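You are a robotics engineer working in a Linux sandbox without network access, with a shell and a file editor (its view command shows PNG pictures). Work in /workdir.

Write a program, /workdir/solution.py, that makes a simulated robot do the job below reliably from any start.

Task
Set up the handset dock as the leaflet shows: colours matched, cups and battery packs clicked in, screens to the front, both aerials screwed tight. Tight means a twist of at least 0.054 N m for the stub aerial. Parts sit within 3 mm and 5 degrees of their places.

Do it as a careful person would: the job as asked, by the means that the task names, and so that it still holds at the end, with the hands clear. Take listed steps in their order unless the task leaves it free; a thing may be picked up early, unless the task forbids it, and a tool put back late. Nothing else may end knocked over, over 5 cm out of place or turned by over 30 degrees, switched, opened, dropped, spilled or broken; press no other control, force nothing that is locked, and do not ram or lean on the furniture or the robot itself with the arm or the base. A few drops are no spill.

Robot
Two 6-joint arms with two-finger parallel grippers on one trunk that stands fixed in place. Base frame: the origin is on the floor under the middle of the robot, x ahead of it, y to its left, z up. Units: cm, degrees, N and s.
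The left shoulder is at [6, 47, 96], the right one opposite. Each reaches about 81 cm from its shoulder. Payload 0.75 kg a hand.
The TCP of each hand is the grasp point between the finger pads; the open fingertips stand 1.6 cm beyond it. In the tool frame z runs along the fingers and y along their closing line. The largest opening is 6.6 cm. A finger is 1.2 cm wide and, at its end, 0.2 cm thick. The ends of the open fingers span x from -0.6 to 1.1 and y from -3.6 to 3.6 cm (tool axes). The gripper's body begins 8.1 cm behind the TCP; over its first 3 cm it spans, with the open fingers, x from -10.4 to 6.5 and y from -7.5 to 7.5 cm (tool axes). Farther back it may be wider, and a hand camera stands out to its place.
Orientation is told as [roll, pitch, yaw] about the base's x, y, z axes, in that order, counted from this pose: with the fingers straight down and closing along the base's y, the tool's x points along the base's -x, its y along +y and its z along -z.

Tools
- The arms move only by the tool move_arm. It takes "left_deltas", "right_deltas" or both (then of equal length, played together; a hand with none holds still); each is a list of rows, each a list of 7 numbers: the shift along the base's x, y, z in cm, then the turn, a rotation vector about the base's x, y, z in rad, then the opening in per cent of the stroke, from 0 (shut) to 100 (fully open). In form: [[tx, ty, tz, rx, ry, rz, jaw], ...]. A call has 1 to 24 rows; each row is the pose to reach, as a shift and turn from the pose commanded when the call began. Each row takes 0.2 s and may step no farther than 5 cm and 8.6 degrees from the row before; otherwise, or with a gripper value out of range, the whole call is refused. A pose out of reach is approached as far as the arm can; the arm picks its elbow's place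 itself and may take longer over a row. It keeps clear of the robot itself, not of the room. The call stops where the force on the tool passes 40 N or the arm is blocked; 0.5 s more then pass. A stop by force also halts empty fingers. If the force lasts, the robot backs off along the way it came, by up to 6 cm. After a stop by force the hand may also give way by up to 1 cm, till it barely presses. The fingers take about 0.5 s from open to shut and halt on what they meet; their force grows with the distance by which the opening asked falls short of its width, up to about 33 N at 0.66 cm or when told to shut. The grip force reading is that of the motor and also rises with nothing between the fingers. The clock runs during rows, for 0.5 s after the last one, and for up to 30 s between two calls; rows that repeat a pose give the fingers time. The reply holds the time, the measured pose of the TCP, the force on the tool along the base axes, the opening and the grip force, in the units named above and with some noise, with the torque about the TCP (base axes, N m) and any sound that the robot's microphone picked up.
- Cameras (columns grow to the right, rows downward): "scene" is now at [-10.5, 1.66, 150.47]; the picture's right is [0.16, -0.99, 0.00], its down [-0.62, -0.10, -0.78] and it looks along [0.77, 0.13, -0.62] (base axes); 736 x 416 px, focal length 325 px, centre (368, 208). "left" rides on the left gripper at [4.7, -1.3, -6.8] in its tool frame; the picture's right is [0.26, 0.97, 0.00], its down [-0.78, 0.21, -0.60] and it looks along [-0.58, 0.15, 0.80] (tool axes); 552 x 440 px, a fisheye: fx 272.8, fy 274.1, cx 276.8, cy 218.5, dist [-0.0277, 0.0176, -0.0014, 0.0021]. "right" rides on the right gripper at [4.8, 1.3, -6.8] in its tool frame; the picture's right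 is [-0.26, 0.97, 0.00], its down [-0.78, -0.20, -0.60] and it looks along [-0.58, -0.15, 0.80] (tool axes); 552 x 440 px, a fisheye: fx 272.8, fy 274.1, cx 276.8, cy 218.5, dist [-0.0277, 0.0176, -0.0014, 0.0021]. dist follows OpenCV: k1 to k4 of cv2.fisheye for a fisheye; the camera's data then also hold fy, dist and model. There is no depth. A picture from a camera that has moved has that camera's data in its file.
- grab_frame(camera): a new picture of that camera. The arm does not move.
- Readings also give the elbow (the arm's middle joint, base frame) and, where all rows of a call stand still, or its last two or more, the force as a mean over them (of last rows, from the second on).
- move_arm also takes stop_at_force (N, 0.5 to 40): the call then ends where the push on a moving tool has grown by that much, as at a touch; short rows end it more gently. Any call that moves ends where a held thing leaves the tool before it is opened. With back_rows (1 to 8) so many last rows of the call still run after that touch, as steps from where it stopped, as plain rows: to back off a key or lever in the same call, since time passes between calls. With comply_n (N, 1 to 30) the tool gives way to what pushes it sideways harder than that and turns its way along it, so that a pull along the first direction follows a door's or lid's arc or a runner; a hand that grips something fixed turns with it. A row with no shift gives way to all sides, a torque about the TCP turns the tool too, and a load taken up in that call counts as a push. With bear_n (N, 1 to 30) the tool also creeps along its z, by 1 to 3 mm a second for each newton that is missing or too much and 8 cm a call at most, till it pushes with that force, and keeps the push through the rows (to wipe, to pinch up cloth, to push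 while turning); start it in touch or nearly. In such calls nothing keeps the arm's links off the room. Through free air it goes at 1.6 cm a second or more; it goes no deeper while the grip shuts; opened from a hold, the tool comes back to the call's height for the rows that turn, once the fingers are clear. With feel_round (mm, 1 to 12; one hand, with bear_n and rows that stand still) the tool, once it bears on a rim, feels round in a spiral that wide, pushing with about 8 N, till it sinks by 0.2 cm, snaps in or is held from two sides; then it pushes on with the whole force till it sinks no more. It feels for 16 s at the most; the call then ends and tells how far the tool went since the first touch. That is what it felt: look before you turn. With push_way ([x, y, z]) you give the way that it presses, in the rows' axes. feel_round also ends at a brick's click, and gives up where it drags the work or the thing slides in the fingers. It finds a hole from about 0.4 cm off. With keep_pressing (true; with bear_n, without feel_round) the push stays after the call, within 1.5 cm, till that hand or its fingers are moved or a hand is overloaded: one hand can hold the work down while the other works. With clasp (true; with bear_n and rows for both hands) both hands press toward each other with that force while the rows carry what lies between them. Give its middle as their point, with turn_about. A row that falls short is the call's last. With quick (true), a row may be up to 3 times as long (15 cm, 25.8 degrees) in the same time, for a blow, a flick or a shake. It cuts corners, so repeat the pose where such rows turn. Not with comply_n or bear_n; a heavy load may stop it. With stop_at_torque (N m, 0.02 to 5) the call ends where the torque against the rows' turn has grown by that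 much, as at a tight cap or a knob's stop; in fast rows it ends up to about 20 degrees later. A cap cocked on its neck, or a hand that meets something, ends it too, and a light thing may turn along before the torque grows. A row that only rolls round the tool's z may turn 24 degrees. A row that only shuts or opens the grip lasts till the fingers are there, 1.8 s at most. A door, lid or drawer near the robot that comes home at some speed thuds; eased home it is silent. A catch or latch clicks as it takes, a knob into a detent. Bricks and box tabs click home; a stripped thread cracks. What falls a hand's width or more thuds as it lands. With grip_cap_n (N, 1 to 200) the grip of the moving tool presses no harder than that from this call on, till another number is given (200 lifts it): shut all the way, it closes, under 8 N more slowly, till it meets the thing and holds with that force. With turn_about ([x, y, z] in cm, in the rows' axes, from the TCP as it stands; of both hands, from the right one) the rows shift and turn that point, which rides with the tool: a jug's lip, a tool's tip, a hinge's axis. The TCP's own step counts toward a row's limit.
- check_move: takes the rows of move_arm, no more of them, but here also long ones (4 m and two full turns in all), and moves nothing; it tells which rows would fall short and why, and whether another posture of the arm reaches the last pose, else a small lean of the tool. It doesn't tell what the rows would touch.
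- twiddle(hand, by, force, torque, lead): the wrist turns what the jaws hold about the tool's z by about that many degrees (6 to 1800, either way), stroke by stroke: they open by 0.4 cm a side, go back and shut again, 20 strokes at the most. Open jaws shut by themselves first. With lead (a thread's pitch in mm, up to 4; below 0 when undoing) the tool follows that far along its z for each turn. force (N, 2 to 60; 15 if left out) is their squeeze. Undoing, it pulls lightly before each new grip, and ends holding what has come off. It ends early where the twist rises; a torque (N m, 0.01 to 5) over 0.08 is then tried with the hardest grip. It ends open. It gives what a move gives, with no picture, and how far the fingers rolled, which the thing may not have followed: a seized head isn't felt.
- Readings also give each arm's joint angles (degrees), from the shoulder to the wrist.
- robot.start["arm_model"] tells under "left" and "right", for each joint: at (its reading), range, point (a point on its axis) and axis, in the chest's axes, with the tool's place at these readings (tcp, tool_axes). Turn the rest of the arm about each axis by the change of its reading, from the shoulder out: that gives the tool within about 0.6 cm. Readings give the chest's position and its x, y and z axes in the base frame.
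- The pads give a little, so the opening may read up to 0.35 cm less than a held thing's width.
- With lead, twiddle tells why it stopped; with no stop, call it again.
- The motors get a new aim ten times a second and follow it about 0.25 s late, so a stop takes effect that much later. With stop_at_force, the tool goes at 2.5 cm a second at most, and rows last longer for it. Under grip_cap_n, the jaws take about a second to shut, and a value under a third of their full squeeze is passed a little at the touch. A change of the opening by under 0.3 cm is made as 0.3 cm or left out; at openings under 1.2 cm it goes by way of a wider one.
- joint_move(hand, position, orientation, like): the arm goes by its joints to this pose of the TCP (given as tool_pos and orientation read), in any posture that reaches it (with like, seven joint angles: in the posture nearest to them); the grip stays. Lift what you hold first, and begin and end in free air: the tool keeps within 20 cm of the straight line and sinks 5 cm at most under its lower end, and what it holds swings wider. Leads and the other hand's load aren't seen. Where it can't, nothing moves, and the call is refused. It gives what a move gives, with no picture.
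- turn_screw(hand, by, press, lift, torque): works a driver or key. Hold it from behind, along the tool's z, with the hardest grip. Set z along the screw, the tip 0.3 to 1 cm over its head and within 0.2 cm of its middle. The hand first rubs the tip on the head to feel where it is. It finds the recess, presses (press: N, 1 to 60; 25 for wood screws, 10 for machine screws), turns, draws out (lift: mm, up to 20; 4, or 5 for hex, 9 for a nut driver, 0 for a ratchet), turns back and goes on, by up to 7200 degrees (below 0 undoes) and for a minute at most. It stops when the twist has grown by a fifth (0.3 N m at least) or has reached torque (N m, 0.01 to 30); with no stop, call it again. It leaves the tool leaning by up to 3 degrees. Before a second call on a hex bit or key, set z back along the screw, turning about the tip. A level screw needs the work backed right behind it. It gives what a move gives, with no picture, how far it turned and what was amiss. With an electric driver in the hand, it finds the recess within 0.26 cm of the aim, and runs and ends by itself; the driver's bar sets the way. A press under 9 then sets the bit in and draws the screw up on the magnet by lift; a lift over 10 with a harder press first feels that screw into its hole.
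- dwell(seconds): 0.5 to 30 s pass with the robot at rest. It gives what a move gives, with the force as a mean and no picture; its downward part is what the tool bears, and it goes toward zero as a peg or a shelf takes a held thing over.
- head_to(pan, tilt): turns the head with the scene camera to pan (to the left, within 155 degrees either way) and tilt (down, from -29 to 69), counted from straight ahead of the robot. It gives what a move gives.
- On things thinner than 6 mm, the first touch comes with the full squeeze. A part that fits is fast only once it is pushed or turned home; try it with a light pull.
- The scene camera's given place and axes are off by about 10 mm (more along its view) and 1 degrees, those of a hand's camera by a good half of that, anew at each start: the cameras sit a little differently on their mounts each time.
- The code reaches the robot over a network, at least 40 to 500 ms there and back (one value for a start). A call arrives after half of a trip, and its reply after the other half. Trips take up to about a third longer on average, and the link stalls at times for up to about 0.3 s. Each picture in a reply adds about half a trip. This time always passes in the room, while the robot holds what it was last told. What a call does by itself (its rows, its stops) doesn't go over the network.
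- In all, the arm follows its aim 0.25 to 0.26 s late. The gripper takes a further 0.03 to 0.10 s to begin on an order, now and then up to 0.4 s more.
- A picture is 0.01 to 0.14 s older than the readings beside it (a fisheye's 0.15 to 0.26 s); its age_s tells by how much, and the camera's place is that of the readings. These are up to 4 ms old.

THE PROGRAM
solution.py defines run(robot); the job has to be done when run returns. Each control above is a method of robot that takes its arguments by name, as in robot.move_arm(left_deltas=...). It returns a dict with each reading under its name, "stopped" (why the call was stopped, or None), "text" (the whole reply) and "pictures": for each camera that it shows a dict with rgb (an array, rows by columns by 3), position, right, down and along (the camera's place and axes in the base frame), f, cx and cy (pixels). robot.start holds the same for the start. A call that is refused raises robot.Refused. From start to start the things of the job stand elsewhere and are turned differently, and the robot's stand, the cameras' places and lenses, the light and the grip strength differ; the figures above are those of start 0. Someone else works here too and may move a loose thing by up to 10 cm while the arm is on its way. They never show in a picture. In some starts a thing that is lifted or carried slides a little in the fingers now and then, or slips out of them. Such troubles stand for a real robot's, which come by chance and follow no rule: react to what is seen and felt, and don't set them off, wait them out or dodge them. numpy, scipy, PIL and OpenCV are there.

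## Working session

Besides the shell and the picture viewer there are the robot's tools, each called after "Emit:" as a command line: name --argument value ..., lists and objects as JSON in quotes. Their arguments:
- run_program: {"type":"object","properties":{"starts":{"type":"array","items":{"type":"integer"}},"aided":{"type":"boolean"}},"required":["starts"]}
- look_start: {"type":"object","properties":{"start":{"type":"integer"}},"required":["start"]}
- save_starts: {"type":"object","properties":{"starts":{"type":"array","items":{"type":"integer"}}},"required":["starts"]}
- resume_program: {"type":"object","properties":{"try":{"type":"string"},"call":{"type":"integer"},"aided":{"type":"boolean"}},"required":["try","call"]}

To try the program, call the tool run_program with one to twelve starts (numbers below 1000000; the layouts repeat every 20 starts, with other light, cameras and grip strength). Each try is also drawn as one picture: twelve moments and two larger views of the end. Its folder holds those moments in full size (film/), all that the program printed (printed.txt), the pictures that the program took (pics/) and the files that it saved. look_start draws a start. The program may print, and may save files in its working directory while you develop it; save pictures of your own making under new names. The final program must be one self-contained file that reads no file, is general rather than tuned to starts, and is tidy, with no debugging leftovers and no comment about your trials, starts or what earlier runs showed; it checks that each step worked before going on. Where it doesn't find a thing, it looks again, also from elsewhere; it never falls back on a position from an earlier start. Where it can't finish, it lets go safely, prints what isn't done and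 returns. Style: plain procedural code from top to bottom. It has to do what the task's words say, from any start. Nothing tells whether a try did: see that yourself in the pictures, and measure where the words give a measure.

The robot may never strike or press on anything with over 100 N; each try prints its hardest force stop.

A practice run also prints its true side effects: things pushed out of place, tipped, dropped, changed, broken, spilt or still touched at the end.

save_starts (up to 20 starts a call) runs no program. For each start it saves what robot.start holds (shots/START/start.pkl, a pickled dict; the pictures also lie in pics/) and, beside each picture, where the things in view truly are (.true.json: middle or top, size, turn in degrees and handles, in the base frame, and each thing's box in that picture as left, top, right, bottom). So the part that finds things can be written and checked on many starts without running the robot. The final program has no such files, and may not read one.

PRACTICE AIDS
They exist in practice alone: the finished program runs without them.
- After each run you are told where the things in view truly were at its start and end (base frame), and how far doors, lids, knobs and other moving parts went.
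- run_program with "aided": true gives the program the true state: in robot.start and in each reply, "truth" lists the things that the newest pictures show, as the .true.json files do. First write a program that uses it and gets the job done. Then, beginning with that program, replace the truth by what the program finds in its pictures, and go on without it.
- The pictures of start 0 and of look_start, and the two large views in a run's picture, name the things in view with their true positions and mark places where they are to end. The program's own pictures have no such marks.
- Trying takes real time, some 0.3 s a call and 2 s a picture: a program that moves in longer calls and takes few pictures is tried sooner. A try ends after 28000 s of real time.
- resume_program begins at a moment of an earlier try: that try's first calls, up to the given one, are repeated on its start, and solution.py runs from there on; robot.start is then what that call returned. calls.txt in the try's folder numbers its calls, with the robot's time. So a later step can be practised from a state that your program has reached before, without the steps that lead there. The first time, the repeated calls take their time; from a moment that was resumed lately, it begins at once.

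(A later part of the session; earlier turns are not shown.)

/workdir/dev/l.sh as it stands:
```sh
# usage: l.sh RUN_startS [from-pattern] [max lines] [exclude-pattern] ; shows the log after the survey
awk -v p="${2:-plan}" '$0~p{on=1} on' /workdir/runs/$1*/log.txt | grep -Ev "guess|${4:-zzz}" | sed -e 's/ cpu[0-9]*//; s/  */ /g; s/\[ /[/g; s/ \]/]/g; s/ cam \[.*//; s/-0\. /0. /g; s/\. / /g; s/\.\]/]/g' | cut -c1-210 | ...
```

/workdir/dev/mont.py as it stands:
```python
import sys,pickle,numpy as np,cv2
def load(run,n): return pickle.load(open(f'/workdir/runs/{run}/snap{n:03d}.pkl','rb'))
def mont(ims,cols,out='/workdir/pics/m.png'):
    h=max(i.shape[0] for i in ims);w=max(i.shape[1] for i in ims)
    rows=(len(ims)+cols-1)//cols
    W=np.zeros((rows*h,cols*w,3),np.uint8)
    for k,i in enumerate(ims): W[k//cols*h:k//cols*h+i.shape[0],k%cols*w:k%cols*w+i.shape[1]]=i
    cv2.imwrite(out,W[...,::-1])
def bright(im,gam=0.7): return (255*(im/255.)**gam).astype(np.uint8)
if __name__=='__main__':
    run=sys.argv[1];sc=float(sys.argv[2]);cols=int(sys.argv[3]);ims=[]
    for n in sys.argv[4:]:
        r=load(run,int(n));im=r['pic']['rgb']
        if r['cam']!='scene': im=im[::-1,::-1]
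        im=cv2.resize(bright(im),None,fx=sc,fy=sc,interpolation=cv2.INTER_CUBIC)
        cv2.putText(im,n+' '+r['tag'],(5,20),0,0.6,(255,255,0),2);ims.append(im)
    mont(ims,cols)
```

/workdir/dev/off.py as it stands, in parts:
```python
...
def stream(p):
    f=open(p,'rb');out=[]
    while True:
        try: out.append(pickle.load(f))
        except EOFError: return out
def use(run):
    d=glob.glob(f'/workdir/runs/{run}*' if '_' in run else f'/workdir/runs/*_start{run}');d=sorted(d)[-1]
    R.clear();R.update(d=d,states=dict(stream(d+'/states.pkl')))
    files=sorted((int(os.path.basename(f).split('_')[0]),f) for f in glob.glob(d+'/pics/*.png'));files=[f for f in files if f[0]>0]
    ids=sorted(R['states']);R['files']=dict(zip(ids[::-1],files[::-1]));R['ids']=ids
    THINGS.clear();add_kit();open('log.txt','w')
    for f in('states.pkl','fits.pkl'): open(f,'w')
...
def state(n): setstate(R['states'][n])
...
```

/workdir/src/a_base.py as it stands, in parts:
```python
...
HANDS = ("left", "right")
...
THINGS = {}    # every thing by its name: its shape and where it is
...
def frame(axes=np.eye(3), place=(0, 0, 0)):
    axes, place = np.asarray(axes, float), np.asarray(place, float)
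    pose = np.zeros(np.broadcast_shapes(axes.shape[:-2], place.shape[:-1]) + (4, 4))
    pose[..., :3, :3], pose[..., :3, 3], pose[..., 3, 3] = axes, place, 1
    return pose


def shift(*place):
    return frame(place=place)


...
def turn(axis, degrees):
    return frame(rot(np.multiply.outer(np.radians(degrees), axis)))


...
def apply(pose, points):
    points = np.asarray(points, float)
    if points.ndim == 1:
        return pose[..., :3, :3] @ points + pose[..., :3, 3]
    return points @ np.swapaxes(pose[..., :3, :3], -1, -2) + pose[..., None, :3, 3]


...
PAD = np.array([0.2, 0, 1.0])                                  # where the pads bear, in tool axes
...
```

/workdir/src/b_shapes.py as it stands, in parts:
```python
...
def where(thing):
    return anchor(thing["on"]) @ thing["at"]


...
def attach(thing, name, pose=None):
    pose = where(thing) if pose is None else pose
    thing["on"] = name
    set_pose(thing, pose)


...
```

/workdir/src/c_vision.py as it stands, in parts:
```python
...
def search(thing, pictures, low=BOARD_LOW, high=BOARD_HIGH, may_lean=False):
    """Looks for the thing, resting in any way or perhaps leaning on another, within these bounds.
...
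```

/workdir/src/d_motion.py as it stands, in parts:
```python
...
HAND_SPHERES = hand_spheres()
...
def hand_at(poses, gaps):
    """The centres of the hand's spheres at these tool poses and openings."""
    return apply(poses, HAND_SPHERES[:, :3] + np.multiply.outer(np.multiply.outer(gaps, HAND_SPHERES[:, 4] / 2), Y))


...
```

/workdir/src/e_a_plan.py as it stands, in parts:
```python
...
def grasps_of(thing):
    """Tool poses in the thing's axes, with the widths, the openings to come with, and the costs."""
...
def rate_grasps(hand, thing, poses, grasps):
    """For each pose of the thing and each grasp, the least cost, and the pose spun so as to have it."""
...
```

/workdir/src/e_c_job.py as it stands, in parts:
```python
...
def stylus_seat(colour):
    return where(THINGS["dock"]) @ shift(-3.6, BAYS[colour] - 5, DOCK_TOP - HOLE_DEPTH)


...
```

Emit:
run_program --starts '[77,82,85,88]' --aided true

```text
start 77: the program ran to its end; ended at 1581 s after 916 calls; force stops 0; side effects: none; picture: runs/028_start77/film.png
truly, at the start (base frame, cm): blue handset middle [49.0, 26.5, 76.9], turned -88.0 degrees; blue stylus middle [36.2, -39.9, 81.0], turned -90.0 degrees; green handset middle [49.0, 35.0, 76.9], turned -92.0 degrees; green stylus middle [36.2, -28.9, 81.0], turned -90.0 degrees; yellow handset middle [49.0, 18.0, 76.9], turned -89.0 degrees; yellow stylus middle [36.2, -34.4, 81.0], turned -90.0 degrees; blue cup middle [53.1, -37.3, 77.7], turned 83.0 degrees; battery pack middle [34.5, 21.0, 76.5], turned -93.0 degrees; green cup middle [53.0, -28.5, 77.7], turned -93.0 degrees; battery pack middle [33.1, 13.4, 76.5], turned -90.0 degrees; yellow cup middle [44.5, -34.5, 77.7], turned -88.0 degrees; battery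 pack middle [34.5, 5.0, 76.5], turned -86.0 degrees; stub aerial middle [43.5, -26.5, 80.2], turned -90.0 degrees; stub aerial middle [43.5, -42.5, 80.2], turned -90.0 degrees; charging dock middle [46.5, -4.0, 77.6], turned -90.0 degrees; dock board middle [43.0, -4.0, 76.4], turned -90.0 degrees
truly, at the end (base frame, cm): blue handset middle [44.9, 7.1, 85.1], turned 93.0 degrees; blue stylus middle [41.9, 2.2, 81.3], turned -165.0 degrees; green handset middle [45.6, -2.8, 85.1], turned 94.0 degrees; green stylus middle [42.0, -7.8, 81.3], turned -52.0 degrees; yellow handset middle [46.3, -12.8, 85.1], turned 94.0 degrees; yellow stylus middle [43.3, -18.3, 81.3], turned 152.0 degrees; blue cup middle [44.9, 7.2, 79.9], turned -86.0 degrees; battery pack middle [46.9, -2.7, 85.8], turned 94.0 degrees; green cup middle [45.6, -2.8, 79.9], turned -86.0 degrees; yellow cup middle [46.3, -12.8, 79.9], turned -86.0 degrees; battery pack middle [47.6, -12.7, 85.8], turned 94.0 degrees; stub aerial middle [49.0, 11.3, 83.4], turned -53.0 degrees; stub aerial middle [51.1, -18.3, 83.4], turned 18.0 degrees; teal t-shirt middle [37.1, -63.6, 78.7], its own corners (two of the hem, then the upper outer ends) [[37.0, -71.6, 75.2], [35.9, -64.2, 75.1], [46.4, -58.7, 75.1], [28.8, -69.0, 75.1]], the middle of its top edge [38.4, -55.2, 75.5], 19% lying open; washcloth middle [58.0, -59.8, 77.2], its own corners [[56.9, -64.6, 75.3], [64.1, -55.8, 75.3], [54.6, -57.7, 78.9], [48.7, -66.8, 75.3]], 28% lying open
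truly, parts that move: left drawer of the table slides from 0 (shut) to 310 (open) mm: 0 at the start, 0 to 0 on the way, 0 at the end; right drawer of the table slides from 0 (shut) to 310 (open) mm: 0 at the start, 0 to 0 on the way, 0 at the end

start 82: the program ran to its end; ended at 3515 s after 1656 calls; force stops 0; side effects: none; picture: runs/028_start82/film.png
truly, at the start (base frame, cm): blue handset middle [44.0, 31.5, 76.9], turned -88.0 degrees; blue stylus middle [31.2, -34.9, 81.0], turned -90.0 degrees; green handset middle [44.0, 40.0, 76.9], turned -92.0 degrees; green stylus middle [31.2, -23.9, 81.0], turned -90.0 degrees; yellow handset middle [44.0, 23.0, 76.9], turned -89.0 degrees; yellow stylus middle [31.2, -29.4, 81.0], turned -90.0 degrees; blue cup middle [48.0, -34.0, 77.7], turned -86.0 degrees; battery pack middle [29.5, 26.0, 76.5], turned -93.0 degrees; green cup middle [48.0, -23.5, 77.7], turned -93.0 degrees; battery pack middle [29.5, 18.0, 76.5], turned -88.0 degrees; yellow cup middle [39.5, -29.5, 77.7], turned -88.0 degrees; battery pack middle [29.5, 10.0, 76.5], turned -86.0 degrees; stub aerial middle [38.5, -21.5, 80.2], turned -90.0 degrees; stub aerial middle [38.5, -37.5, 80.2], turned -90.0 degrees; charging dock middle [41.5, 1.0, 77.6], turned -90.0 degrees; dock board middle [38.0, 1.0, 76.4], turned -90.0 degrees
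truly, at the end (base frame, cm): blue handset middle [41.0, 12.1, 85.1], turned 93.0 degrees; blue stylus middle [37.8, 7.2, 81.3], turned 155.0 degrees; green handset middle [41.4, 2.1, 85.1], turned 92.0 degrees; green stylus middle [26.1, -10.6, 76.0], turned 110.0 degrees; yellow handset middle [41.6, 25.0, 76.9], turned -90.0 degrees; yellow stylus middle [38.5, -12.7, 81.3], turned 36.0 degrees; blue cup middle [41.0, 12.1, 79.9], turned -87.0 degrees; green cup middle [41.4, 2.1, 79.9], turned -88.0 degrees; yellow cup middle [41.7, -7.9, 79.9], turned -88.0 degrees; battery pack middle [42.3, 25.3, 79.1], turned -96.0 degrees; stub aerial middle [45.2, 16.1, 83.4], turned -124.0 degrees; stub aerial middle [46.4, -13.5, 83.4], turned 50.0 degrees; teal t-shirt middle [32.1, -58.6, 78.7], its own corners (two of the hem, then the upper outer ends) [[32.0, -66.6, 75.2], [31.0, -59.2, 75.1], [41.4, -53.7, 75.1], [23.8, -64.0, 75.1]], the middle of its top edge [33.4, -50.2, 75.5], 19% lying open; washcloth middle [53.0, -54.8, 77.2], its own corners [[51.9, -59.6, 75.3], [59.1, -50.8, 75.3], [49.6, -52.7, 78.9], [43.7, -61.8, 75.3]], 28% lying open
truly, parts that move: right drawer of the table slides from 0 (shut) to 310 (open) mm: 0 at the start, 0 to 0 on the way, 0 at the end

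start 85: the program ran to its end; ended at 3323 s after 1620 calls; force stops 3, the hardest at 40 N; side effects: dock pen blue on the floor; picture: runs/028_start85/film.png
truly, at the start (base frame, cm): blue handset middle [49.0, 36.5, 76.9], turned -88.0 degrees; blue stylus middle [36.2, -29.9, 81.0], turned -90.0 degrees; green handset middle [49.0, 45.0, 76.9], turned -92.0 degrees; green stylus middle [36.2, -18.9, 81.0], turned -90.0 degrees; yellow handset middle [49.0, 28.0, 76.9], turned -89.0 degrees; yellow stylus middle [36.2, -24.4, 81.0], turned -90.0 degrees; blue cup middle [53.0, -29.0, 77.7], turned -86.0 degrees; battery pack middle [33.5, 32.3, 76.5], turned 85.0 degrees; green cup middle [53.0, -18.5, 77.7], turned -93.0 degrees; battery pack middle [34.5, 23.0, 76.5], turned -88.0 degrees; yellow cup middle [43.9, -26.4, 77.7], turned 20.0 degrees; battery pack middle [34.5, 15.0, 76.5], turned -86.0 degrees; stub aerial middle [43.5, -16.5, 80.2], turned -90.0 degrees; stub aerial middle [43.5, -32.5, 80.2], turned -90.0 degrees; charging dock middle [46.5, 6.0, 77.6], turned -90.0 degrees; dock board middle [43.0, 6.0, 76.4], turned -90.0 degrees
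truly, at the end (base frame, cm): blue handset middle [46.5, 17.0, 85.1], turned 91.0 degrees; green handset middle [50.2, 44.9, 76.9], turned -92.0 degrees; green stylus middle [43.0, 1.7, 81.3], turned -55.0 degrees; yellow handset middle [49.2, 28.0, 76.9], turned -89.0 degrees; yellow stylus middle [43.8, -7.8, 81.3], turned -77.0 degrees; blue cup middle [46.5, 17.0, 79.9], turned -89.0 degrees; battery pack middle [50.5, 44.1, 79.1], turned -74.0 degrees; green cup middle [46.8, 7.0, 79.9], turned -89.0 degrees; battery pack middle [33.9, 30.0, 76.5], turned -91.0 degrees; yellow cup middle [34.2, -6.1, 77.7], turned 91.0 degrees; stub aerial middle [50.8, 20.9, 83.4], turned 104.0 degrees; stub aerial middle [51.5, -8.7, 83.4], turned -83.0 degrees; teal t-shirt middle [37.1, -53.6, 78.7], its own corners (two of the hem, then the upper outer ends) [[37.0, -61.6, 75.2], [36.0, -54.2, 75.1], [46.4, -48.7, 75.1], [28.8, -59.0, 75.1]], the middle of its top edge [38.4, -45.2, 75.5], 19% lying open; washcloth middle [58.0, -49.8, 77.2], its own corners [[56.9, -54.6, 75.3], [64.1, -45.8, 75.3], [54.6, -47.7, 78.9], [48.7, -56.8, 75.3]], 28% lying open
truly, parts that move: left drawer of the table slides from 0 (shut) to 310 (open) mm: 0 at the start, 0 to 0 on the way, 0 at the end; right drawer of the table slides from 0 (shut) to 310 (open) mm: 0 at the start, 0 to 0 on the way, 0 at the end; brown mailer left front ear turns from 90 (shut) to 0 (open) degrees: -0 at the start, -0 to -0 on the way, -0 at the end

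start 88: the program ran to its end; ended at 2654 s after 1233 calls; force stops 0; side effects: none; picture: runs/028_start88/film.png
truly, at the start (base frame, cm): blue handset middle [49.0, 36.5, 76.9], turned -88.0 degrees; blue stylus middle [36.2, -29.9, 81.0], turned -90.0 degrees; green handset middle [49.0, 45.0, 76.9], turned -92.0 degrees; green stylus middle [36.2, -18.9, 81.0], turned -90.0 degrees; yellow handset middle [49.0, 28.0, 76.9], turned -89.0 degrees; yellow stylus middle [36.2, -24.4, 81.0], turned -90.0 degrees; blue cup middle [53.9, -30.2, 77.7], turned -55.0 degrees; battery pack middle [32.5, 31.7, 76.5], turned 144.0 degrees; green cup middle [53.0, -18.5, 77.7], turned -93.0 degrees; battery pack middle [34.5, 23.0, 76.5], turned -88.0 degrees; yellow cup middle [44.5, -24.5, 77.7], turned -88.0 degrees; battery pack middle [34.5, 15.0, 76.5], turned -86.0 degrees; stub aerial middle [43.5, -16.5, 80.2], turned -90.0 degrees; stub aerial middle [43.5, -32.5, 80.2], turned -90.0 degrees; charging dock middle [46.5, 6.0, 77.6], turned -90.0 degrees; dock board middle [43.0, 6.0, 76.4], turned -90.0 degrees
truly, at the end (base frame, cm): blue handset middle [46.2, 17.0, 85.1], turned 91.0 degrees; green handset middle [34.0, 36.0, 76.9], turned -150.0 degrees; green stylus middle [43.0, 2.2, 81.3], turned -56.0 degrees; yellow handset middle [64.9, 1.7, 77.6], turned -9.0 degrees; yellow stylus middle [43.1, -7.8, 81.3], turned 11.0 degrees; blue cup middle [46.2, 17.0, 79.9], turned -89.0 degrees; battery pack middle [33.5, 37.7, 79.1], turned -150.0 degrees; green cup middle [46.3, 7.0, 79.9], turned -89.0 degrees; battery pack middle [63.0, 1.3, 77.6], turned 164.0 degrees; yellow cup middle [46.4, -3.0, 79.9], turned -90.0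 degrees; stub aerial middle [50.8, -8.8, 83.4], turned -92.0 degrees; teal t-shirt middle [37.1, -53.6, 78.7], its own corners (two of the hem, then the upper outer ends) [[37.1, -61.6, 75.2], [36.0, -54.2, 75.1], [46.5, -48.7, 75.1], [28.9, -59.0, 75.1]], the middle of its top edge [38.4, -45.2, 75.5], 19% lying open; washcloth middle [58.0, -49.8, 77.2], its own corners [[56.9, -54.6, 75.3], [64.1, -45.8, 75.3], [54.6, -47.7, 78.9], [48.7, -56.8, 75.3]], 28% lying open
truly, parts that move: left drawer of the table slides from 0 (shut) to 310 (open) mm: 0 at the start, 0 to 0 on the way, 0 at the end; right drawer of the table slides from 0 (shut) to 310 (open) mm: 0 at the start, 0 to 0 on the way, 0 at the end; brown mailer left front ear turns from 90 (shut) to 0 (open) degrees: -0 at the start, -0 to -0 on the way, -0 at the end
```

```bash
cd /workdir; for s in 77 82 85 88; do echo "== $s"; grep -E "XSLIDE|XDROP|XFELL|XFAILED|DONE|FOUND|ASIDE|DRAG|!!" runs/028_start$s/log.txt | grep -v "snap\|torque" | sed -e 's/ cpu[0-9]*//; s/  */ /g; s/\[ /[/g; s/ \]/]/g; s/mine-true \[[^]]*\]//; s/ [0-9]*s\]/]/; s/TRUTH //' | cut -c1-110 | awk '{printf "%s | ", $0} END {print ""}' | cut -c1-5200; done
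```

```text
== 77
[101] DONE the green cup | [159] DONE the blue cup | [192] DONE the yellow cup | [284] DONE the green handset | [378] DONE the blue handset | [473] DONE the yellow handset | [489] DONE the green handset's pack | [504] DONE the blue handset's pack | [519] DONE the yellow handset's pack | [549] DONE the green stylus | [579] DONE the blue stylus | [611] DONE the yellow stylus | [795] DONE the left aerial | [907] DONE the right aerial | 
== 82
[68] XSLIDE green cup 1.96 | [119] DONE the green cup | [156] XDROP blue cup [-4.2 11.56 8.73] | [159] XFELL blue cup [-4.3 11.7 5.]  yaw 2.0 tilt 0 | [159] ASIDE blue cup 0.0 | [167] FOUND blue cup [-4.42 11.74] 0.46 [-4.42 11.74 5.13] [-0. 0. 1.] | [202] DONE the blue cup | [236] DONE the yellow cup | [248] XDROP pack 1 [2.55 39.42 7.3] | [251] XFELL pack 1 [1.3 39.6 3.5]  yaw 17.0 tilt 0 | [251] ASIDE pack 1 0.0 | [262] FOUND pack 1 [1.12 39.62] 0.6 [1.12 39.62 3.44] [1. 0.04 0.04] | [317] XSLIDE green handset 2.14 | [364] DONE the green handset | [377] XDROP pack 2 [3.34 31.41 7.16] | [380] XFELL pack 2 [3.5 30.9 3.5]  yaw 14.0 tilt 13 | [380] ASIDE pack 2 0.0 | [394] FOUND pack 2 [3.7 31.69] 0.2 [3.7 31.69 3.17] [-0.12 0.77 -0.63] | [428] FOUND pack 2 [-12.42 31.09] 0.01 [-12.42 31.09 3.54] [-0.95 0.29 0.08] | [428] XSLIDE pack 2 0.99 | [461] FOUND pack 2 [1.65 33.94] 0.58 [1.65 33.94 0.91] [1. -0. 0.] | [540] XDROP blue handset [-2.02 13.42 17.47] | [543] XFELL blue handset [-12. 11.2 3.5]  yaw 200.0 tilt 6 | [543] ASIDE blue handset 0.0 | [552] FOUND blue handset [-12.06 11.18] 0.52 [-12.06 11.18 3.51] [0.99 -0.04 -0.12] | [578] XSLIDE blue handset 3.69 | [594] ASIDE blue handset 5.15 | [638] DONE the blue handset | [651] XDROP pack 3 [2.6 22.57 7.65] | [654] XFELL pack 3 [3.1 22.3 3.5]  yaw -1.0 tilt 19 | [654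] ASIDE pack 3 0.0 | [667] FOUND pack 3 [3.98 11.78] 1.0 [3.98 11.78 2.24] [-0.94 0.03 -0.35] | [692] XFAILED the yellow handset | [708] DONE the green handset's pack | [724] DONE the blue handset's pack | [739] XDROP green stylus [-6.46 -1.59 12.9] | [742] XFELL green stylus [-12.4 -2.4 0.5]  yaw 9.0 tilt 89 | [742] ASIDE green stylus 0.0 | [758] FOUND green stylus [-12.42 -2.34] 0.17 [-12.42 -2.34 0.48] [1. -0. 0.02] | [758] DRAG green stylus left [-12.42 -2.34 0.84] [-3.46 -2. 0.] -0.0 0 | [773] FOUND green stylus [-13.19 -3.04] 0.29 [-13.19 -3.04 0.5] [1. -0. 0.02] | [773] DRAG green stylus right [-13.19 -3.04 0.86] [-2. -3.46 0.] -0.0 0 | [784] FOUND green stylus [-13.45 -4.03] 0.36 [-13.45 -4.03 0.46] [1. 0. 0.02] | [784] DRAG green stylus right [-13.45 -4.03 0.82] [-2. -3.46 0.] -0.0 0 | [796] FOUND green stylus [-13.58 -4.95] 0.31 [-13.58 -4.95 0.51] [1. 0. 0.02] | [796] DRAG green stylus right [-13.58 -4.95 0.87] [-2. -3.46 0.] -0.0 0 | [807] FOUND green stylus [-13.88 -5.87] 0.36 [-13.88 -5.87 0.49] [1. -0. 0.01] | [807] DRAG green stylus right [-13.88 -5.87 0.85] [-2. -3.46 0.] -0.0 0 | [819] FOUND green stylus [-14.03 -6.69] 0.39 [-14.03 -6.69 0.49] [1. -0. 0.02] | [819] DRAG green stylus right [-14.03 -6.69 0.85] [-2. -3.46 0.] -0.0 0 | [831] FOUND green stylus [-14.36 -7.57] 0.36 [-14.36 -7.57 0.5] [1. -0. 0.02] | [831] DRAG green stylus right [-14.36 -7.57 0.86] [-2. -3.46 0.] -0.0 0 | [842] FOUND green stylus [-14.47 -8.03] 0.37 [-14.47 -8.03 0.47] [1. 0. 0.02] | [842] DRAG green stylus right [-14.47 -8.03 0.83] [-2. -3.46 0.] -0.0 0 | [855] FOUND green stylus [-14.41 -8.3] 0.38 [-14.41 -8.3 0.51] [1. 0. 0.02] | [855] DRAG green stylus right [-14.41 -8.3 0.87] [-2. -3.46 0.] -0.0 0 | [871] FOUND green stylus [-14.57 -8.45] 0.39 [-14.57 -8.45 0.48] [1. 0.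 0.02] | [871] DRAG green stylus right [-14.57 -8.45 0.84] [-2. -3.46 0.] -0.0 0 | [885] FOUND green stylus [-14.6 -8.64] 0.46 [-14.6 -8.64 0.47] [1. 0. 0.02] | [885] DRAG green stylus right [-14.6 -8.64 0.83] [-2. -3.46 0.] -0.0 0 | [899] FOUND green stylus [-14.7 -8.84] 0.41 [-14.7 -8.84 0.46] [1. -0. 0.01] | [899] DRAG green stylus right [-14.7 -8.84 0.82] [-2. -3.46 0.] 0.0 0 | [912] FOUND green stylus [-14.77 -8.99] 0.37 [-14.77 -8.99 0.47] [1. 0. 0.02] | [912] DRAG green stylus right [-14.77 -8.99 0.83] [-2. -3.46 0.] 0.0 0 | [925] FOUND green stylus [-14.66 -9.4] 0.33 [-14.66 -9.4 0.49] [1. -0. 0.02] | [925] DRAG green stylus right [-14.66 -9.4 0.85] [-2. -3.46 0.] 0.0 0 | [938] FOUND green stylus [-14.95 -9.92] 0.36 [-14.95 -9.92 0.48] [1. 0. 0.01] | [938] DRAG green stylus right [-14.95 -9.92 0.84] [-2. -3.46 0.] 0.0 0 | [953] FOUND green stylus [-14.94 -10.29] 0.43 [-14.94 -10.29 0.5] [1. 0. 0.02] | [953] DRAG green stylus right [-14.94 -10.29 0.86] [-2. -3.46 0.] 0.0 0 | [968] FOUND green stylus [-15.23 -10.57] 0.4 [-15.23 -10.57 0.51] [1. 0. 0.01] | [968] DRAG green stylus right [-15.23 -10.57 0.87] [-2. 3.46 0.] 0.02 20 | [982] FOUND green stylus [-14.71 -11.46] 0.34 [-14.71 -11.46 0.5] [1. -0. 0.02] | [982] DRAG green stylus right [-14.71 -11.46 0.86] [-2. -3.46 0.] 0.0 0 | [995] FOUND green stylus [-14.84 -11.66] 0.38 [-14.84 -11.66 0.5] [1. 0. 0.02] | [995] DRAG green stylus right [-14.84 -11.66 0.86] [-2. -3.46 0.] 0.0 0 | [1007] FOUND green stylus [-14.87 -11.84] 0.34 [-14.87 -11.84 0.48] [1. 0. 0.02] | [1007] DRAG green stylus right [-14.87 -11.84 0.84] [-2. -3.46 0.] 0.0 0 | [1020] FOUND green stylus [-14.95 -12.14] 0.36 [-14.95 -12.14 0.51] [1. 0. 0.02] | [1020] DRAG green stylus right [-14.95 -12.14 0.87] [-2. 3.46 0.] 0.0 0 | [1033] FOUND green stylus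 [-15.26 -11.4] 0.33 [-15.26 -11.4 0.48] [1. -0. 0.02] | [1033] DRAG green stylus right [-15.26 -11.4 0.84] [-2. 3.46 0.] 0.02 20 | [1046] FOUND green stylus [-15.58 -10.96] 0.39 [-15.58 -10.96 0.45] [1. -0. 0.01] | [1046] DRAG green stylus right [-15.58 -1
== 85
[107] XDROP green cup [1.31 -1.54 8.69] | [110] XFELL green cup [1.5 -1.5 5.]  yaw 1.0 tilt 0 | [110] ASIDE green cup 0.0 | [120] FOUND green cup [1.43 -1.39] 0.29 [1.43 -1.39 4.97] [-0.02 0. 1.] | [120] XSLIDE green cup 1.83 | [169] DONE the green cup | [225] DONE the blue cup | [239] XDROP yellow cup [-6.86 -9.66 9.09] | [242] XFELL yellow cup [-9.7 -10. 1.9]  yaw -7.0 tilt 90 | [242] ASIDE yellow cup 0.0 | [256] FOUND yellow cup [-9.71 -9.93] 0.14 [-9.71 -9.93 1.91] [1. 0. 0.] | [278] XSLIDE yellow cup 1.89 | [306] XSLIDE yellow cup 1.47 | [410] ASIDE yellow cup 3.7 | [522] ASIDE yellow cup 3.68 | [535] XFAILED the yellow cup | [548] XDROP pack 1 [2.32 39.16 7.2] | [551] XFELL pack 1 [2.9 38.1 3.5]  yaw 16.0 tilt 10 | [551] ASIDE pack 1 0.0 | [562] FOUND pack 1 [1.51 38.2] 0 0 0 | [604] FOUND pack 1 [1.44 -10.6] 0 0 0 | [608] !! move_arm stopped in row 15 (right hand): the arm was blocked (forearm on something outside); the comm | [614] !! move_arm stopped in row 20 (right hand): the arm was blocked (hand on something outside); the command | [615] FOUND pack 1 [-2.96 -54.32] 0 0 0 | [621] !! move_arm stopped in row 18 (right hand): the arm was blocked (hand on something outside); the command | [625] FOUND pack 1 [-11.27 -55.21] 0 0 0 | [661] FOUND pack 1 [-0.35 -8.72] 1.0 [-0.35 -8.72 3.66] [-1. 0.01 -0.01] | [678] DRAG pack 1 right [-0.35 -9.07 4.26] [3.46 2. 0.] 0.16 20 | [694] FOUND pack 1 [-0.04 -8.61] 0.22 [-0.04 -8.61 2.58] [-0.97 0.24 0.01] | [694] DRAG pack 1 right [-0.04 -8.61 3.52] [3.46 2. 0.] 0.27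 20 | [712] FOUND pack 1 [6.11 -13.] 0.09 [6.11 -13. 0.91] [-1. -0. -0.] | [727] XDROP pack 2 [2.12 37.75 7.37] | [730] XFELL pack 2 [1.9 37.6 5.3]  yaw 0.0 tilt 0 | [730] ASIDE pack 2 0.0 | [740] FOUND pack 2 [1.86 37.49] 1.0 [1.86 37.49 5.31] [1. -0. -0.06] | [773] !! move_arm stopped in row 4 (left hand): the force on the tool passed its limit at 40 N (the readings a | [789] !! move_arm stopped in row 3 (left hand): the force on the tool passed its limit at 40 N (the readings a | [831] !! move_arm stopped in row 3 (left hand): the force on the tool passed its limit at 40 N (the readings a | [838] ASIDE pack 2 4.14 | [852] XFAILED the green handset | [863] !! move_arm stopped in row 4 (left hand): the held thing left the tool; the commanded pose is now the me | [863] ASIDE pack 3 0.0 | [872] FOUND pack 3 [-11.55 8.49] 0.61 [-11.55 8.49 0.9] [1. -0. 0.] | [907] XSLIDE blue handset 1.13 | [933] XSLIDE blue handset 3.95 | [946] XDROP blue handset [-4.47 9.58 17.77] | [949] XFELL blue handset [-3.6 9.6 9.5]  yaw 181.0 tilt 105 | [949] ASIDE blue handset 0.0 | [961] FOUND blue handset [-3.55 9.65] 0.49 [-3.55 9.65 9.53] [-0.25 -0.01 0.97] | [993] DONE the blue handset | [1007] DONE the blue handset's pack | [1007] XSLIDE green stylus 0.73 | [1057] DONE the green stylus | [1080] XDROP blue stylus [-2.42 7.65 11.46] | [1083] XFELL blue stylus [-26.4 -8.5 -20.3]  yaw -73.0 tilt 150 | [1083] ASIDE blue stylus 0.0 | [1084] !! move_arm None ['heard: thud, thud'] | [1098] FOUND blue stylus [-2.27 7.63] 0 0 0 | [1165] FOUND blue stylus [-2.27 7.63] 0 0 0 | [1222] XFAILED the blue stylus | [1222] XSLIDE yellow stylus 1.36 | [1242] XDROP yellow stylus [-4.61 -12.05 13.55] | [1245] XFELL yellow stylus [0.9 -12.6 3.4]  yaw -4.0 tilt 89 | [1245] ASIDE yellow stylus 0.0 | [1261] FOUND yellow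 stylus [0.94 -12.55] 0.1 [0.94 -12.55 3.44] [1. -0.01 0.01] | [1316] DONE the yellow stylus | [1320] XSLIDE aerial 2 2.68 | [1469] DONE the left aerial | [1611] DONE the right aerial | 
== 88
[81] XDROP green cup [-0.98 0.85 9.06] | [84] XFELL green cup [3.1 0.9 4.8]  yaw 3.0 tilt 90 | [84] ASIDE green cup 0.0 | [93] FOUND green cup [3.07 0.89] 0.37 [3.07 0.89 4.84] [-1. -0.01 0.] | [149] DONE the green cup | [209] DONE the blue cup | [244] DONE the yellow cup | [259] XDROP pack 1 [0.6 39.49 7.44] | [262] XFELL pack 1 [0.7 39.4 3.5]  yaw -2.0 tilt 0 | [262] ASIDE pack 1 0.0 | [274] FOUND pack 1 [0.89 39.58] 0.14 [0.89 39.58 3.7] [-0.64 0.77 -0.] | [294] XFAILED the green handset | [356] XDROP pack 3 [-12.44 -1.42 5.46] | [359] XFELL pack 3 [-12.4 -1.4 0.9]  yaw -90.0 tilt 0 | [359] ASIDE pack 3 0.0 | [367] FOUND pack 3 [-12.41 -1.39] 0.68 [-12.41 -1.39 0.9] [1. 0. 0.] | [380] !! move_arm stopped in row 4 (right hand): the held thing left the tool; the commanded pose is now the m | [380] ASIDE pack 3 0.0 | [388] FOUND pack 3 [-12.44 -1.46] 0.59 [-12.44 -1.46 0.91] [1. 0. 0.] | [443] XSLIDE blue handset 1.92 | [458] XDROP blue handset [-5.11 8.58 17.61] | [461] XFELL blue handset [-3.5 8.6 9.5]  yaw 179.0 tilt 102 | [461] ASIDE blue handset 0.0 | [468] FOUND blue handset [-3.54 8.55] 0.49 [-3.54 8.55 9.59] [-0.2 -0. 0.98] | [497] DONE the blue handset | [552] XSLIDE yellow handset 1.52 | [569] XDROP yellow handset [0.04 -8.13 18.57] | [572] XFELL yellow handset [18.4 -4.3 2.]  yaw 81.0 tilt 90 | [572] ASIDE yellow handset 0.0 | [587] FOUND yellow handset [0.05 -8.06] 0 0 0 | [625] FOUND yellow handset [18.39 -4.36] 0.24 [18.39 -4.36 1.98] [0. -1. -0.] | [625] XFAILED the yellow handset | [639] DONE the blue handset's pack | [668] DONE the green stylus | [682] XDROP blue stylus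 [-6.85 9.49 12.05] | [684] !! move_arm None ['heard: thud'] | [685] XFELL blue stylus [-30. -8.4 -70.5]  yaw 96.0 tilt 89 | [685] ASIDE blue stylus 0.0 | [699] FOUND blue stylus [-6.89 9.48] 0 0 0 | [762] FOUND blue stylus [-6.89 9.48] 0 0 0 | [814] XFAILED the blue stylus | [829] XDROP yellow stylus [-3.57 -16.38 13.37] | [832] XFELL yellow stylus [-6.2 -21.8 0.5]  yaw 60.0 tilt 89 | [832] ASIDE yellow stylus 0.0 | [839] FOUND yellow stylus [-6.36 -21.85] 0.27 [-6.36 -21.85 0.55] [1. -0. 0.01] | [839] DRAG yellow stylus right [-6.36 -21.85 0.91] [-0. -4. 0.] 0.02 20 | [852] FOUND yellow stylus [-5.81 -24.4] 0.33 [-5.81 -24.4 0.59] [1. -0. 0.03] | [904] DONE the yellow stylus | [908] XSLIDE aerial 1 2.4 | [952] XDROP aerial 1 [-2.84 17.79 12.79] | [955] XFELL aerial 1 [-2.9 17.8 4.6]  yaw -47.0 tilt 0 | [955] ASIDE aerial 1 0.0 | [965] FOUND aerial 1 [-2.93 17.75] 1.0 [-2.93 17.75 4.59] [0. -0. 1.] | [1084] DONE the left aerial | [1087] XSLIDE aerial 2 2.9 | [1106] ASIDE aerial 2 0.85 | [1225] DONE the right aerial | 
```

```bash
cd /workdir; cat > dev/slips.py <<'E'
import glob,re,pickle,sys,numpy as np
np.set_printoptions(precision=1,suppress=True)
for d in sorted(sum([glob.glob(f'/workdir/runs/{a}_start*') for a in sys.argv[1:]],[])):
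    try: L=open(d+'/log.txt').read().split('\n')
    except: continue
    if not any('left the tool' in l for l in L): continue
    f=open(d+'/calls.pkl','rb');C=[]
    try:
        while True: C.append(pickle.load(f))
    except EOFError: pass
    name=None
    for l in L:
        m=re.search(r'plan (.*?) (left|right) total',l)
        if m: name=m[1]
        if 'left the tool' in l:
            n=int(l[1:].split()[0]);i=[k for k,c in enumerate(C) if c['n']==n][0]
            j=i-1
            while j>0 and not (C[j]['h']==C[i]['h'] and C[j]['rows'] and C[j]['rows'][-1][6]>1): j-=1
            print(d.split('/')[-1],n,name,re.search(r'row \d+',l)[0],'of',len(C[i]['rows']),'calls since grip',i-j-1,'dt %.1f'%(C[i]['t']-C[j+1]['t']),'moved',C[i]['tool'][:3,3]-C[j+1]['tool'][:3,3])
E
python3 dev/slips.py '01*' '02*'
```

```text
014_start0 188 blue cup row 4 of 4 calls since grip 2 dt 3.7 moved [-0.   0.1  4.7]
017_start0 669 yellow handset row 5 of 19 calls since grip 3 dt 4.8 moved [ 1.  -0.3 12.9]
022_start31 335 pack 2 row 4 of 4 calls since grip 2 dt 3.8 moved [-0.  -0.   4.5]
022_start31 591 yellow handset row 3 of 15 calls since grip 3 dt 5.4 moved [ 0.7 -1.   9.5]
022_start33 922 aerial 1 row 2 of 2 calls since grip 0 dt 0.0 moved [0. 0. 0.]
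025_start58 515 pack 3 row 5 of 5 calls since grip 1 dt 2.5 moved [-0.  -0.   1.4]
025_start58 652 pack 3 row 16 of 16 calls since grip 6 dt 20.1 moved [-0.3 -0.2  5.1]
025_start58 808 pack 3 row 2 of 2 calls since grip 11 dt 27.1 moved [ 0.3 -0.2  0.9]
025_start58 860 pack 3 row 16 of 16 calls since grip 5 dt 16.8 moved [ 7.6  5.2 23.6]
028_start82 1547 aerial 1 row 11 of 11 calls since grip 1 dt 3.8 moved [-1.3 -0.9  0. ]
028_start82 1561 aerial 1 row 10 of 10 calls since grip 1 dt 3.9 moved [-1.9 -0.8 -0. ]
028_start82 1568 aerial 1 row 10 of 10 calls since grip 1 dt 3.5 moved [-2.  -0.8 -0.3]
028_start82 1587 aerial 1 row 8 of 9 calls since grip 1 dt 4.4 moved [-0.7 -0.6 -0.2]
028_start82 1594 aerial 1 row 11 of 11 calls since grip 1 dt 3.7 moved [-1.4 -0.9  0.2]
028_start85 863 pack 3 row 4 of 16 calls since grip 3 dt 5.0 moved [ 1.  -0.9  9.9]
028_start88 380 pack 3 row 4 of 4 calls since grip 2 dt 4.3 moved [-0.  -0.   4.5]
```

```bash
cd /workdir; python3 - <<'E'
import pickle,numpy as np
np.set_printoptions(precision=1,suppress=True)
f=open('runs/028_start85/calls.pkl','rb');C=[]
try:
    while True: C.append(pickle.load(f))
except EOFError: pass
for c in C:
    if c['n'] in (608,614,621,773,789,831): print(c['n'],c['h'],c['tool'][:3,3],c['tool'][:3,2],np.degrees(c['q']),c['F'])
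E
sh dev/l.sh 028_start82 "^.1540 " 34 "fit [0-9]|TRUTH dock|TRUTH  dock" | cut -c1-170; ls runs/028_start85/pics | head -5
```

```text
608 right [ -8.5 -59.7  22. ] [ 0.2  0.4 -0.9] [-23.7  -1.9 112.9  22.8  74.6 -68.1] [-5.6, 1.9, -1.3]
614 right [ -0.2 -59.8  22.8] [-0.   0.4 -0.9] [ -16.6   19.1   81.8   16.    92.6 -123.3] [5.3, -2.3, 1.5]
621 right [ -5.1 -61.3  21.1] [-0.2  0.3 -0.9] [ -17.1   17.6   87.5    8.1   97.2 -131.2] [-9.19, 13.19, -0.49]
773 left [ 4.5 38.7  6.3] [-0.5  0.  -0.9] [ -2.5  53.2  56.5  -1.3 102.7  -0.7] [7.5, -0.5, 2.0]
789 left [ 4.1 39.   6.2] [-0.5  0.1 -0.9] [ -4.5  52.6  58.2   4.2 101.9  -5.2] [9.5, -2.1, 2.8]
831 left [ 4.5 38.6  6.2] [-0.3  0.  -0.9] [-3.  44.8 70.  -0.4 87.3  0.1] [2.0, -0.2, 3.2]
000_left.json
000_left.png
000_right.json
000_right.png
000_scene.json
```

View /workdir/runs/028_start85/pics/000_scene.png

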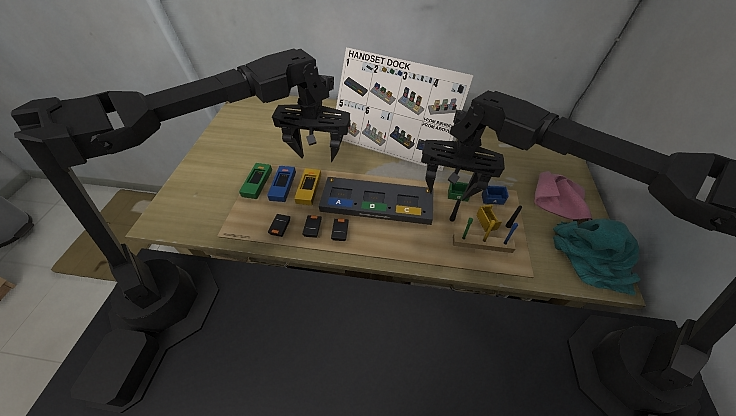

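```bash
cd /workdir/dev; cat > t1.py <<'E'
from off import *
for d in sorted(glob.glob('/workdir/runs/02[78]*')):
    C=stream(d+'/calls.pkl');lo=[];hi=[]
    for c in C:
        if c['n']>8:
            p=hand_at(c['tool'],c['gap']);lo.append(((p[:,1]-HAND_SPHERES[:,3]).min(),c['n']));hi.append((p[:,1]+HAND_SPHERES[:,3]).max())
    print(d[-11:],[(round(a,1),b) for a,b in sorted(lo)[:3]],round(max(hi),1))
use('028_start82');state(758);t=THINGS['green stylus']
attach(t,None,frame(place=[-12.42,-2.34,0.46])@turn(Z,99)@turn(Y,-90)@shift(*-t['middle']))
g=grasps_of(t);goal=stylus_seat('green')
for h in HANDS:
    c,_=rate_grasps(h,t,np.array([where(t),goal]),g)
    for k in (0,1): print(h,k,sorted({(round(apply(p,PAD+0.68*Z)[2]),round(np.degrees(np.arccos(-p[2,2]))),round(x,1)) for p,x in zip(g['pose'],c[k]) if np.isfinite(x)})[:40])
E
python3 t1.py | sed 's/np.float64//g' | cut -c1-700
```

```text
027_start61 [((-64.1), 65), ((-56.6), 67), ((-51.7), 64)] 64.0
027_start62 [((-61.6), 65), ((-61.5), 555), ((-55.5), 911)] 66.6
027_start64 [((-66.2), 561), ((-63.9), 67), ((-60.6), 69)] 64.7
027_start65 [((-63.6), 67), ((-63.0), 69), ((-61.0), 124)] 53.3
027_start70 [((-63.6), 66), ((-62.3), 68), ((-60.3), 877)] 49.3
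027_start71 [((-60.9), 69), ((-51.8), 63), ((-51.5), 675)] 60.4
027_start73 [((-63.9), 67), ((-57.4), 69), ((-52.8), 66)] 58.8
027_start74 [((-58.7), 70), ((-52.2), 64), ((-51.4), 656)] 60.7
027_start75 [((-68.8), 571), ((-63.7), 66), ((-62.4), 68)] 53.3
027_start76 [((-64.0), 66), ((-63.1), 68), ((-61.1), 129)] 57.6
027_start77 [((-70.4), 574), ((-70.3), 576), ((-70.2), 572)] 66.0
027_start79 [((-63.4), 68), ((-60.6), 70), ((-56.2), 199)] 54.5
028_start77 [((-60.9), 66), ((-50.7), 636), ((-50.6), 916)] 58.9
028_start82 [((-62.8), 1097), ((-61.6), 66), ((-61.6), 1083)] 66.8
028_start85 [((-70.3), 608), ((-70.2), 610), ((-70.2), 614)] 70.3
028_start88 [((-60.6), 807), ((-60.6), 608), ((-60.5), 743)] 66.6
left 0 [(6, 90, (0.0)), (6, 90, (0.9)), (6, 105, (0.1)), (6, 105, (0.3)), (6, 120, (1.3))]
left 1 [(4, 15, (0.5)), (4, 30, (0.0)), (4, 30, (0.1)), (5, 45, (0.0)), (5, 60, (0.1)), (6, 15, (0.2)), (6, 15, (0.3)), (6, 15, (0.9)), (6, 15, (1.1)), (6, 30, (0.0)), (6, 45, (0.0)), (6, 60, (0.1)), (7, 75, (0.6)), (8, 15, (0.3)), (8, 15, (0.4)), (8, 30, (0.0)), (9, 45, (0.0)), (9, 60, (0.1)), (9, 75, (0.1))]
right 0 [(6, 45, (0.8)), (6, 45, (1.2)), (6, 60, (0.5)), (6, 60, (0.6)), (6, 75, (0.0)), (6, 75, (0.1)), (6, 90, (0.0)), (6, 105, (0.0)), (6, 105, (0.1))]
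right 1 [(4, 15, (0.3)), (4, 15, (0.8)), (4, 30, (0.0)), (5, 45, (0.0)), (5, 60, (0.1)), (6, 0, (0.3)), (6, 0, (0.5)), (6, 15, (0.0)), (6, 15, (0.5)), (6, 15, (0.8)), (6, 30, (0.0)), (6, 45, (0.0)), (6, 60, (0.1)), (7, 75, (1.1)), (8, 0, (0.0)), (8, 15, (0.0)), (8, 30, (0.0)), (9, 45, (0.0)), (9, 60, (0.1)), (9, 75, (0.1))]
```

```bash
cd /workdir; grep -E "stroke|arc|TRUTH +dock|!!|free|DONE" runs/028_start82/log.txt | awk '/DONE the left aerial/{on=1} on' | sed -e 's/ cpu[0-9]*//; s/  */ /g; s/\[ /[/g; s/ \]/]/g; s/mine-true \[[^]]*\]//' | grep -v "TRUTH" | cut -c1-130 | sed -n '1,44p'; grep "plan aerial" runs/028_start82/log.txt | tail -1 | cut -c1-250;  python3 dev/aer2.py 028
```

```text
[1318 2796s] DONE the left aerial
[1430 3011s] arc 10 65
[1432 3017s] stroke 0.05 -54.23 54.28 0 [0.2, 0.05, 0.05] 1.02 [0. 0. 0.] 33.0
[1434 3018s] free [-0.06 -0.06 0.46] [-1. 0.7 -0.] F [6. 2. -6.] gap 2.4
[1437 3027s] stroke 10.12 -54.6 118.99 0 [0.12, 0.15, -0.01] 1.02 [0.1 0.01 0.] 23.8
[1439 3029s] free [-0.06 -0.06 0.45] [-0.8 0.5 -0.] F [5. 3. -6.] gap 2.42
[1442 3038s] stroke 10.09 -54.51 183.59 0 [0.09, 0.06, -0.01] 1.02 [0.09 -0.01 0.] 24.5
[1444 3040s] free [-0.08 -0.08 0.44] [-1. 0.7 -0.] F [6. 3. -5.] gap 2.42
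[1447 3049s] stroke 10.06 -54.28 247.93 0 [0.08, 0.11, -0.01] 1.02 [0.09 -0.03 0.] 24.6
[1449 3050s] free [-0.09 -0.11 0.45] [-1.1 0.9 -0.] F [6. 3. -6.] gap 2.4
[1452 3060s] stroke 10.13 -54.14 312.2 0 [-0.05, 0.12, -0.04] 1.05 [0.08 -0.04 0.] 24.3
[1454 3061s] free [-0.11 -0.14 0.45] [-1.4 1.1 -0.] F [5. 2. -5.] gap 2.45
[1457 3070s] stroke 10.07 -54.15 376.43 0 [0.16, 0.03, 0.06] 1.05 [0.08 -0.05 0.] 26.5
[1459 3071s] free [-0.11 -0.13 0.43] [-1.5 1.1 -0.] F [6. 2. -6.] gap 2.45
[1462 3080s] stroke 9.93 -54.43 440.78 0 [0.15, 0.07, -0.02] 1.05 [0.08 -0.05 0.] 25.4
[1464 3082s] free [-0.09 -0.09 0.4] [-1.1 0.9 -0.] F [6. 2. -6.] gap 2.45
[1467 3092s] stroke 10.24 -54.13 505.15 0 [0.14, 0.08, -0.02] 1.05 [0.1 -0.02 0.] 24.5
[1469 3094s] free [-0.1 -0.13 0.39] [-1.5 0.9 -0.] F [6. 3. -6.] gap 2.45
[1472 3103s] stroke 10.04 -54.38 569.57 0 [0.08, 0.07, -0.03] 1.02 [0.1 -0.04 0.] 24.4
[1474 3104s] free [-0.08 -0.1 0.37] [-1.1 0.7 -0.] F [6. 2. -6.] gap 2.4
[1477 3113s] stroke 10.09 -54.31 633.97 0 [0.11, 0.12, 0.02] 1.0 [0.09 -0.03 0.] 25.0
[1479 3114s] free [-0.08 -0.11 0.33] [-1.2 0.7 -0.] F [6. 2. -6.] gap 2.4
[1482 3124s] stroke 10.12 -54.5 698.58 0 [0.17, 0.1, 0.05] 1.0 [0.09 -0.02 0.] 24.6
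[1484 3125s] free [-0.1 -0.12 0.33] [-1.3 0.9 -0.] F [5. 2. -5.] gap 2.4
[1487 3135s] stroke 10.19 -54.21 762.99 0 [0.06, 0.01, 0.03] 1.02 [0.08 -0.04 0.] 24.6
[1489 3136s] free [-0.1 -0.12 0.3] [-1.2 1. -0.] F [6. 2. -6.] gap 2.42
[1492 3146s] stroke 10.1 -54.44 827.53 0 [0.12, 0.02, 0.06] 1.02 [0.1 -0.04 0.] 24.8
[1494 3147s] free [-0.11 -0.12 0.32] [-1.4 1.1 -0.] F [6. 3. -5.] gap 2.42
[1497 3158s] stroke 10.08 -54.17 891.77 0 [0.13, 0.01, 0.05] 1.02 [0.08 -0.04 0.] 24.2
[1499 3159s] free [-0.11 -0.13 0.29] [-1.5 1.1 -0.] F [6. 2. -6.] gap 2.42
[1502 3170s] stroke 10.1 -54.65 956.52 0 [0.17, 0.21, 0.04] 1.0 [0.09 -0.04 0.] 23.9
[1504 3171s] free [-0.08 -0.1 0.26] [-1.1 0.8 -0.] F [5. 2. -5.] gap 2.4
[1507 3180s] stroke 10.33 -54.25 1021.11 0 [0.11, 0.0, 0.06] 1.0 [0.09 -0.01 0.] 25.2
[1509 3181s] free [-0.08 -0.12 0.23] [-1.3 0.7 -0.] F [4. 2. -6.] gap 2.4
[1512 3191s] stroke 10.01 -54.13 1085.25 0 [0.15, 0.08, 0.03] 1.0 [0.06 -0.05 0.] 24.3
[1514 3192s] free [-0.09 -0.13 0.22] [-1.4 0.8 -0.] F [5. 2. -5.] gap 2.4
[1517 3201s] stroke 10.07 -54.21 1149.53 0 [0.12, -0.01, 0.04] 1.0 [0.08 -0.02 0.] 26.1
[1519 3202s] free [-0.1 -0.12 0.2] [-1.4 0.9 -0.] F [5. 2. -5.] gap 2.4
[1522 3212s] stroke 9.97 -54.43 1213.94 0 [0.11, -0.01, 0.03] 1.02 [0.1 -0.02 0.] 26.4
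[1524 3213s] free [-0.09 -0.1 0.17] [-1.3 0.9 -0.] F [6. 2. -6.] gap 2.42
[1527 3222s] stroke 10.15 -54.05 1278.14 0 [0.14, 0.06, 0.09] 1.02 [0.09 -0.01 0.] 24.6
[1529 3224s] free [-0.11 -0.14 0.19] [-1.4 1. -0.] F [6. 2. -5.] gap 2.42
[1532 3233s] stroke 10.12 -54.18 1342.44 0 [0.22, 0.1, -0.01] 1.02 [0.09 -0.05 0.] 24.8
[1534 3234s] free [-0.1 -0.11 0.16] [-1.3 1.1 -0.] F [6. 3. -6.] gap 2.42
[1376 2928s cpu202] plan aerial 1 right total 3.84 pick 1.47 place 2.24 to [  4.54 -14.71   7.88] [-0. -0.  1.] grasp [-0.02  0.    5.99] dir [ 0.09  0.51 -0.86] [-0.42  0.75 -0.5 ] [  18.   48.   74.   63.   81. -124.]
028_start77 true total 1431 counted at end of thread 1430.93 stops before ..................... after 0123 dock [-0.9 0.2 2. ] yaw 4.0 tilt 0
028_start77 true total 1439 counted at end of thread 1453.32 stops before ............ after 123 dock [-0.9 0.2 2. ] yaw 4.0 tilt 0
028_start82 true total 1438 counted at end of thread 1442.93 stops before .............. after 123 dock [-0.3 0. 2. ] yaw 1.0 tilt 0
028_start82 true total 1438 counted at end of thread 1471.26 stops before ...................... after 00000 dock [-0.1 0.1 2. ] yaw 2.0 tilt 0
028_start82 true total 0 counted at end of thread 1536.2 stops before  after 00 dock [-0.1 0.1 2. ] yaw 2.0 tilt 0
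028_start82 true total 0 counted at end of thread 1536.2 stops before  after 100000 dock [-0.1 0.1 2. ] yaw 2.0 tilt 0
028_start85 true total 1439 counted at end of thread 1439.99 stops before ................ after 123 dock [0.6 0.4 2. ] yaw 3.0 tilt 0
028_start85 true total 1457 counted at end of thread 1563.9 stops before 1............ after 00012 dock [0.3 0. 2. ] yaw 1.0 tilt 0
028_start88 true total 1438 counted at end of thread 1437.16 stops before ................ after 123 dock [-0.1 0.1 2. ] yaw 1.0 tilt 0
028_start88 true total 1440 counted at end of thread 1447.15 stops before ............ after 123 dock [-0.2 0. 2. ] yaw 0.0 tilt 0
```

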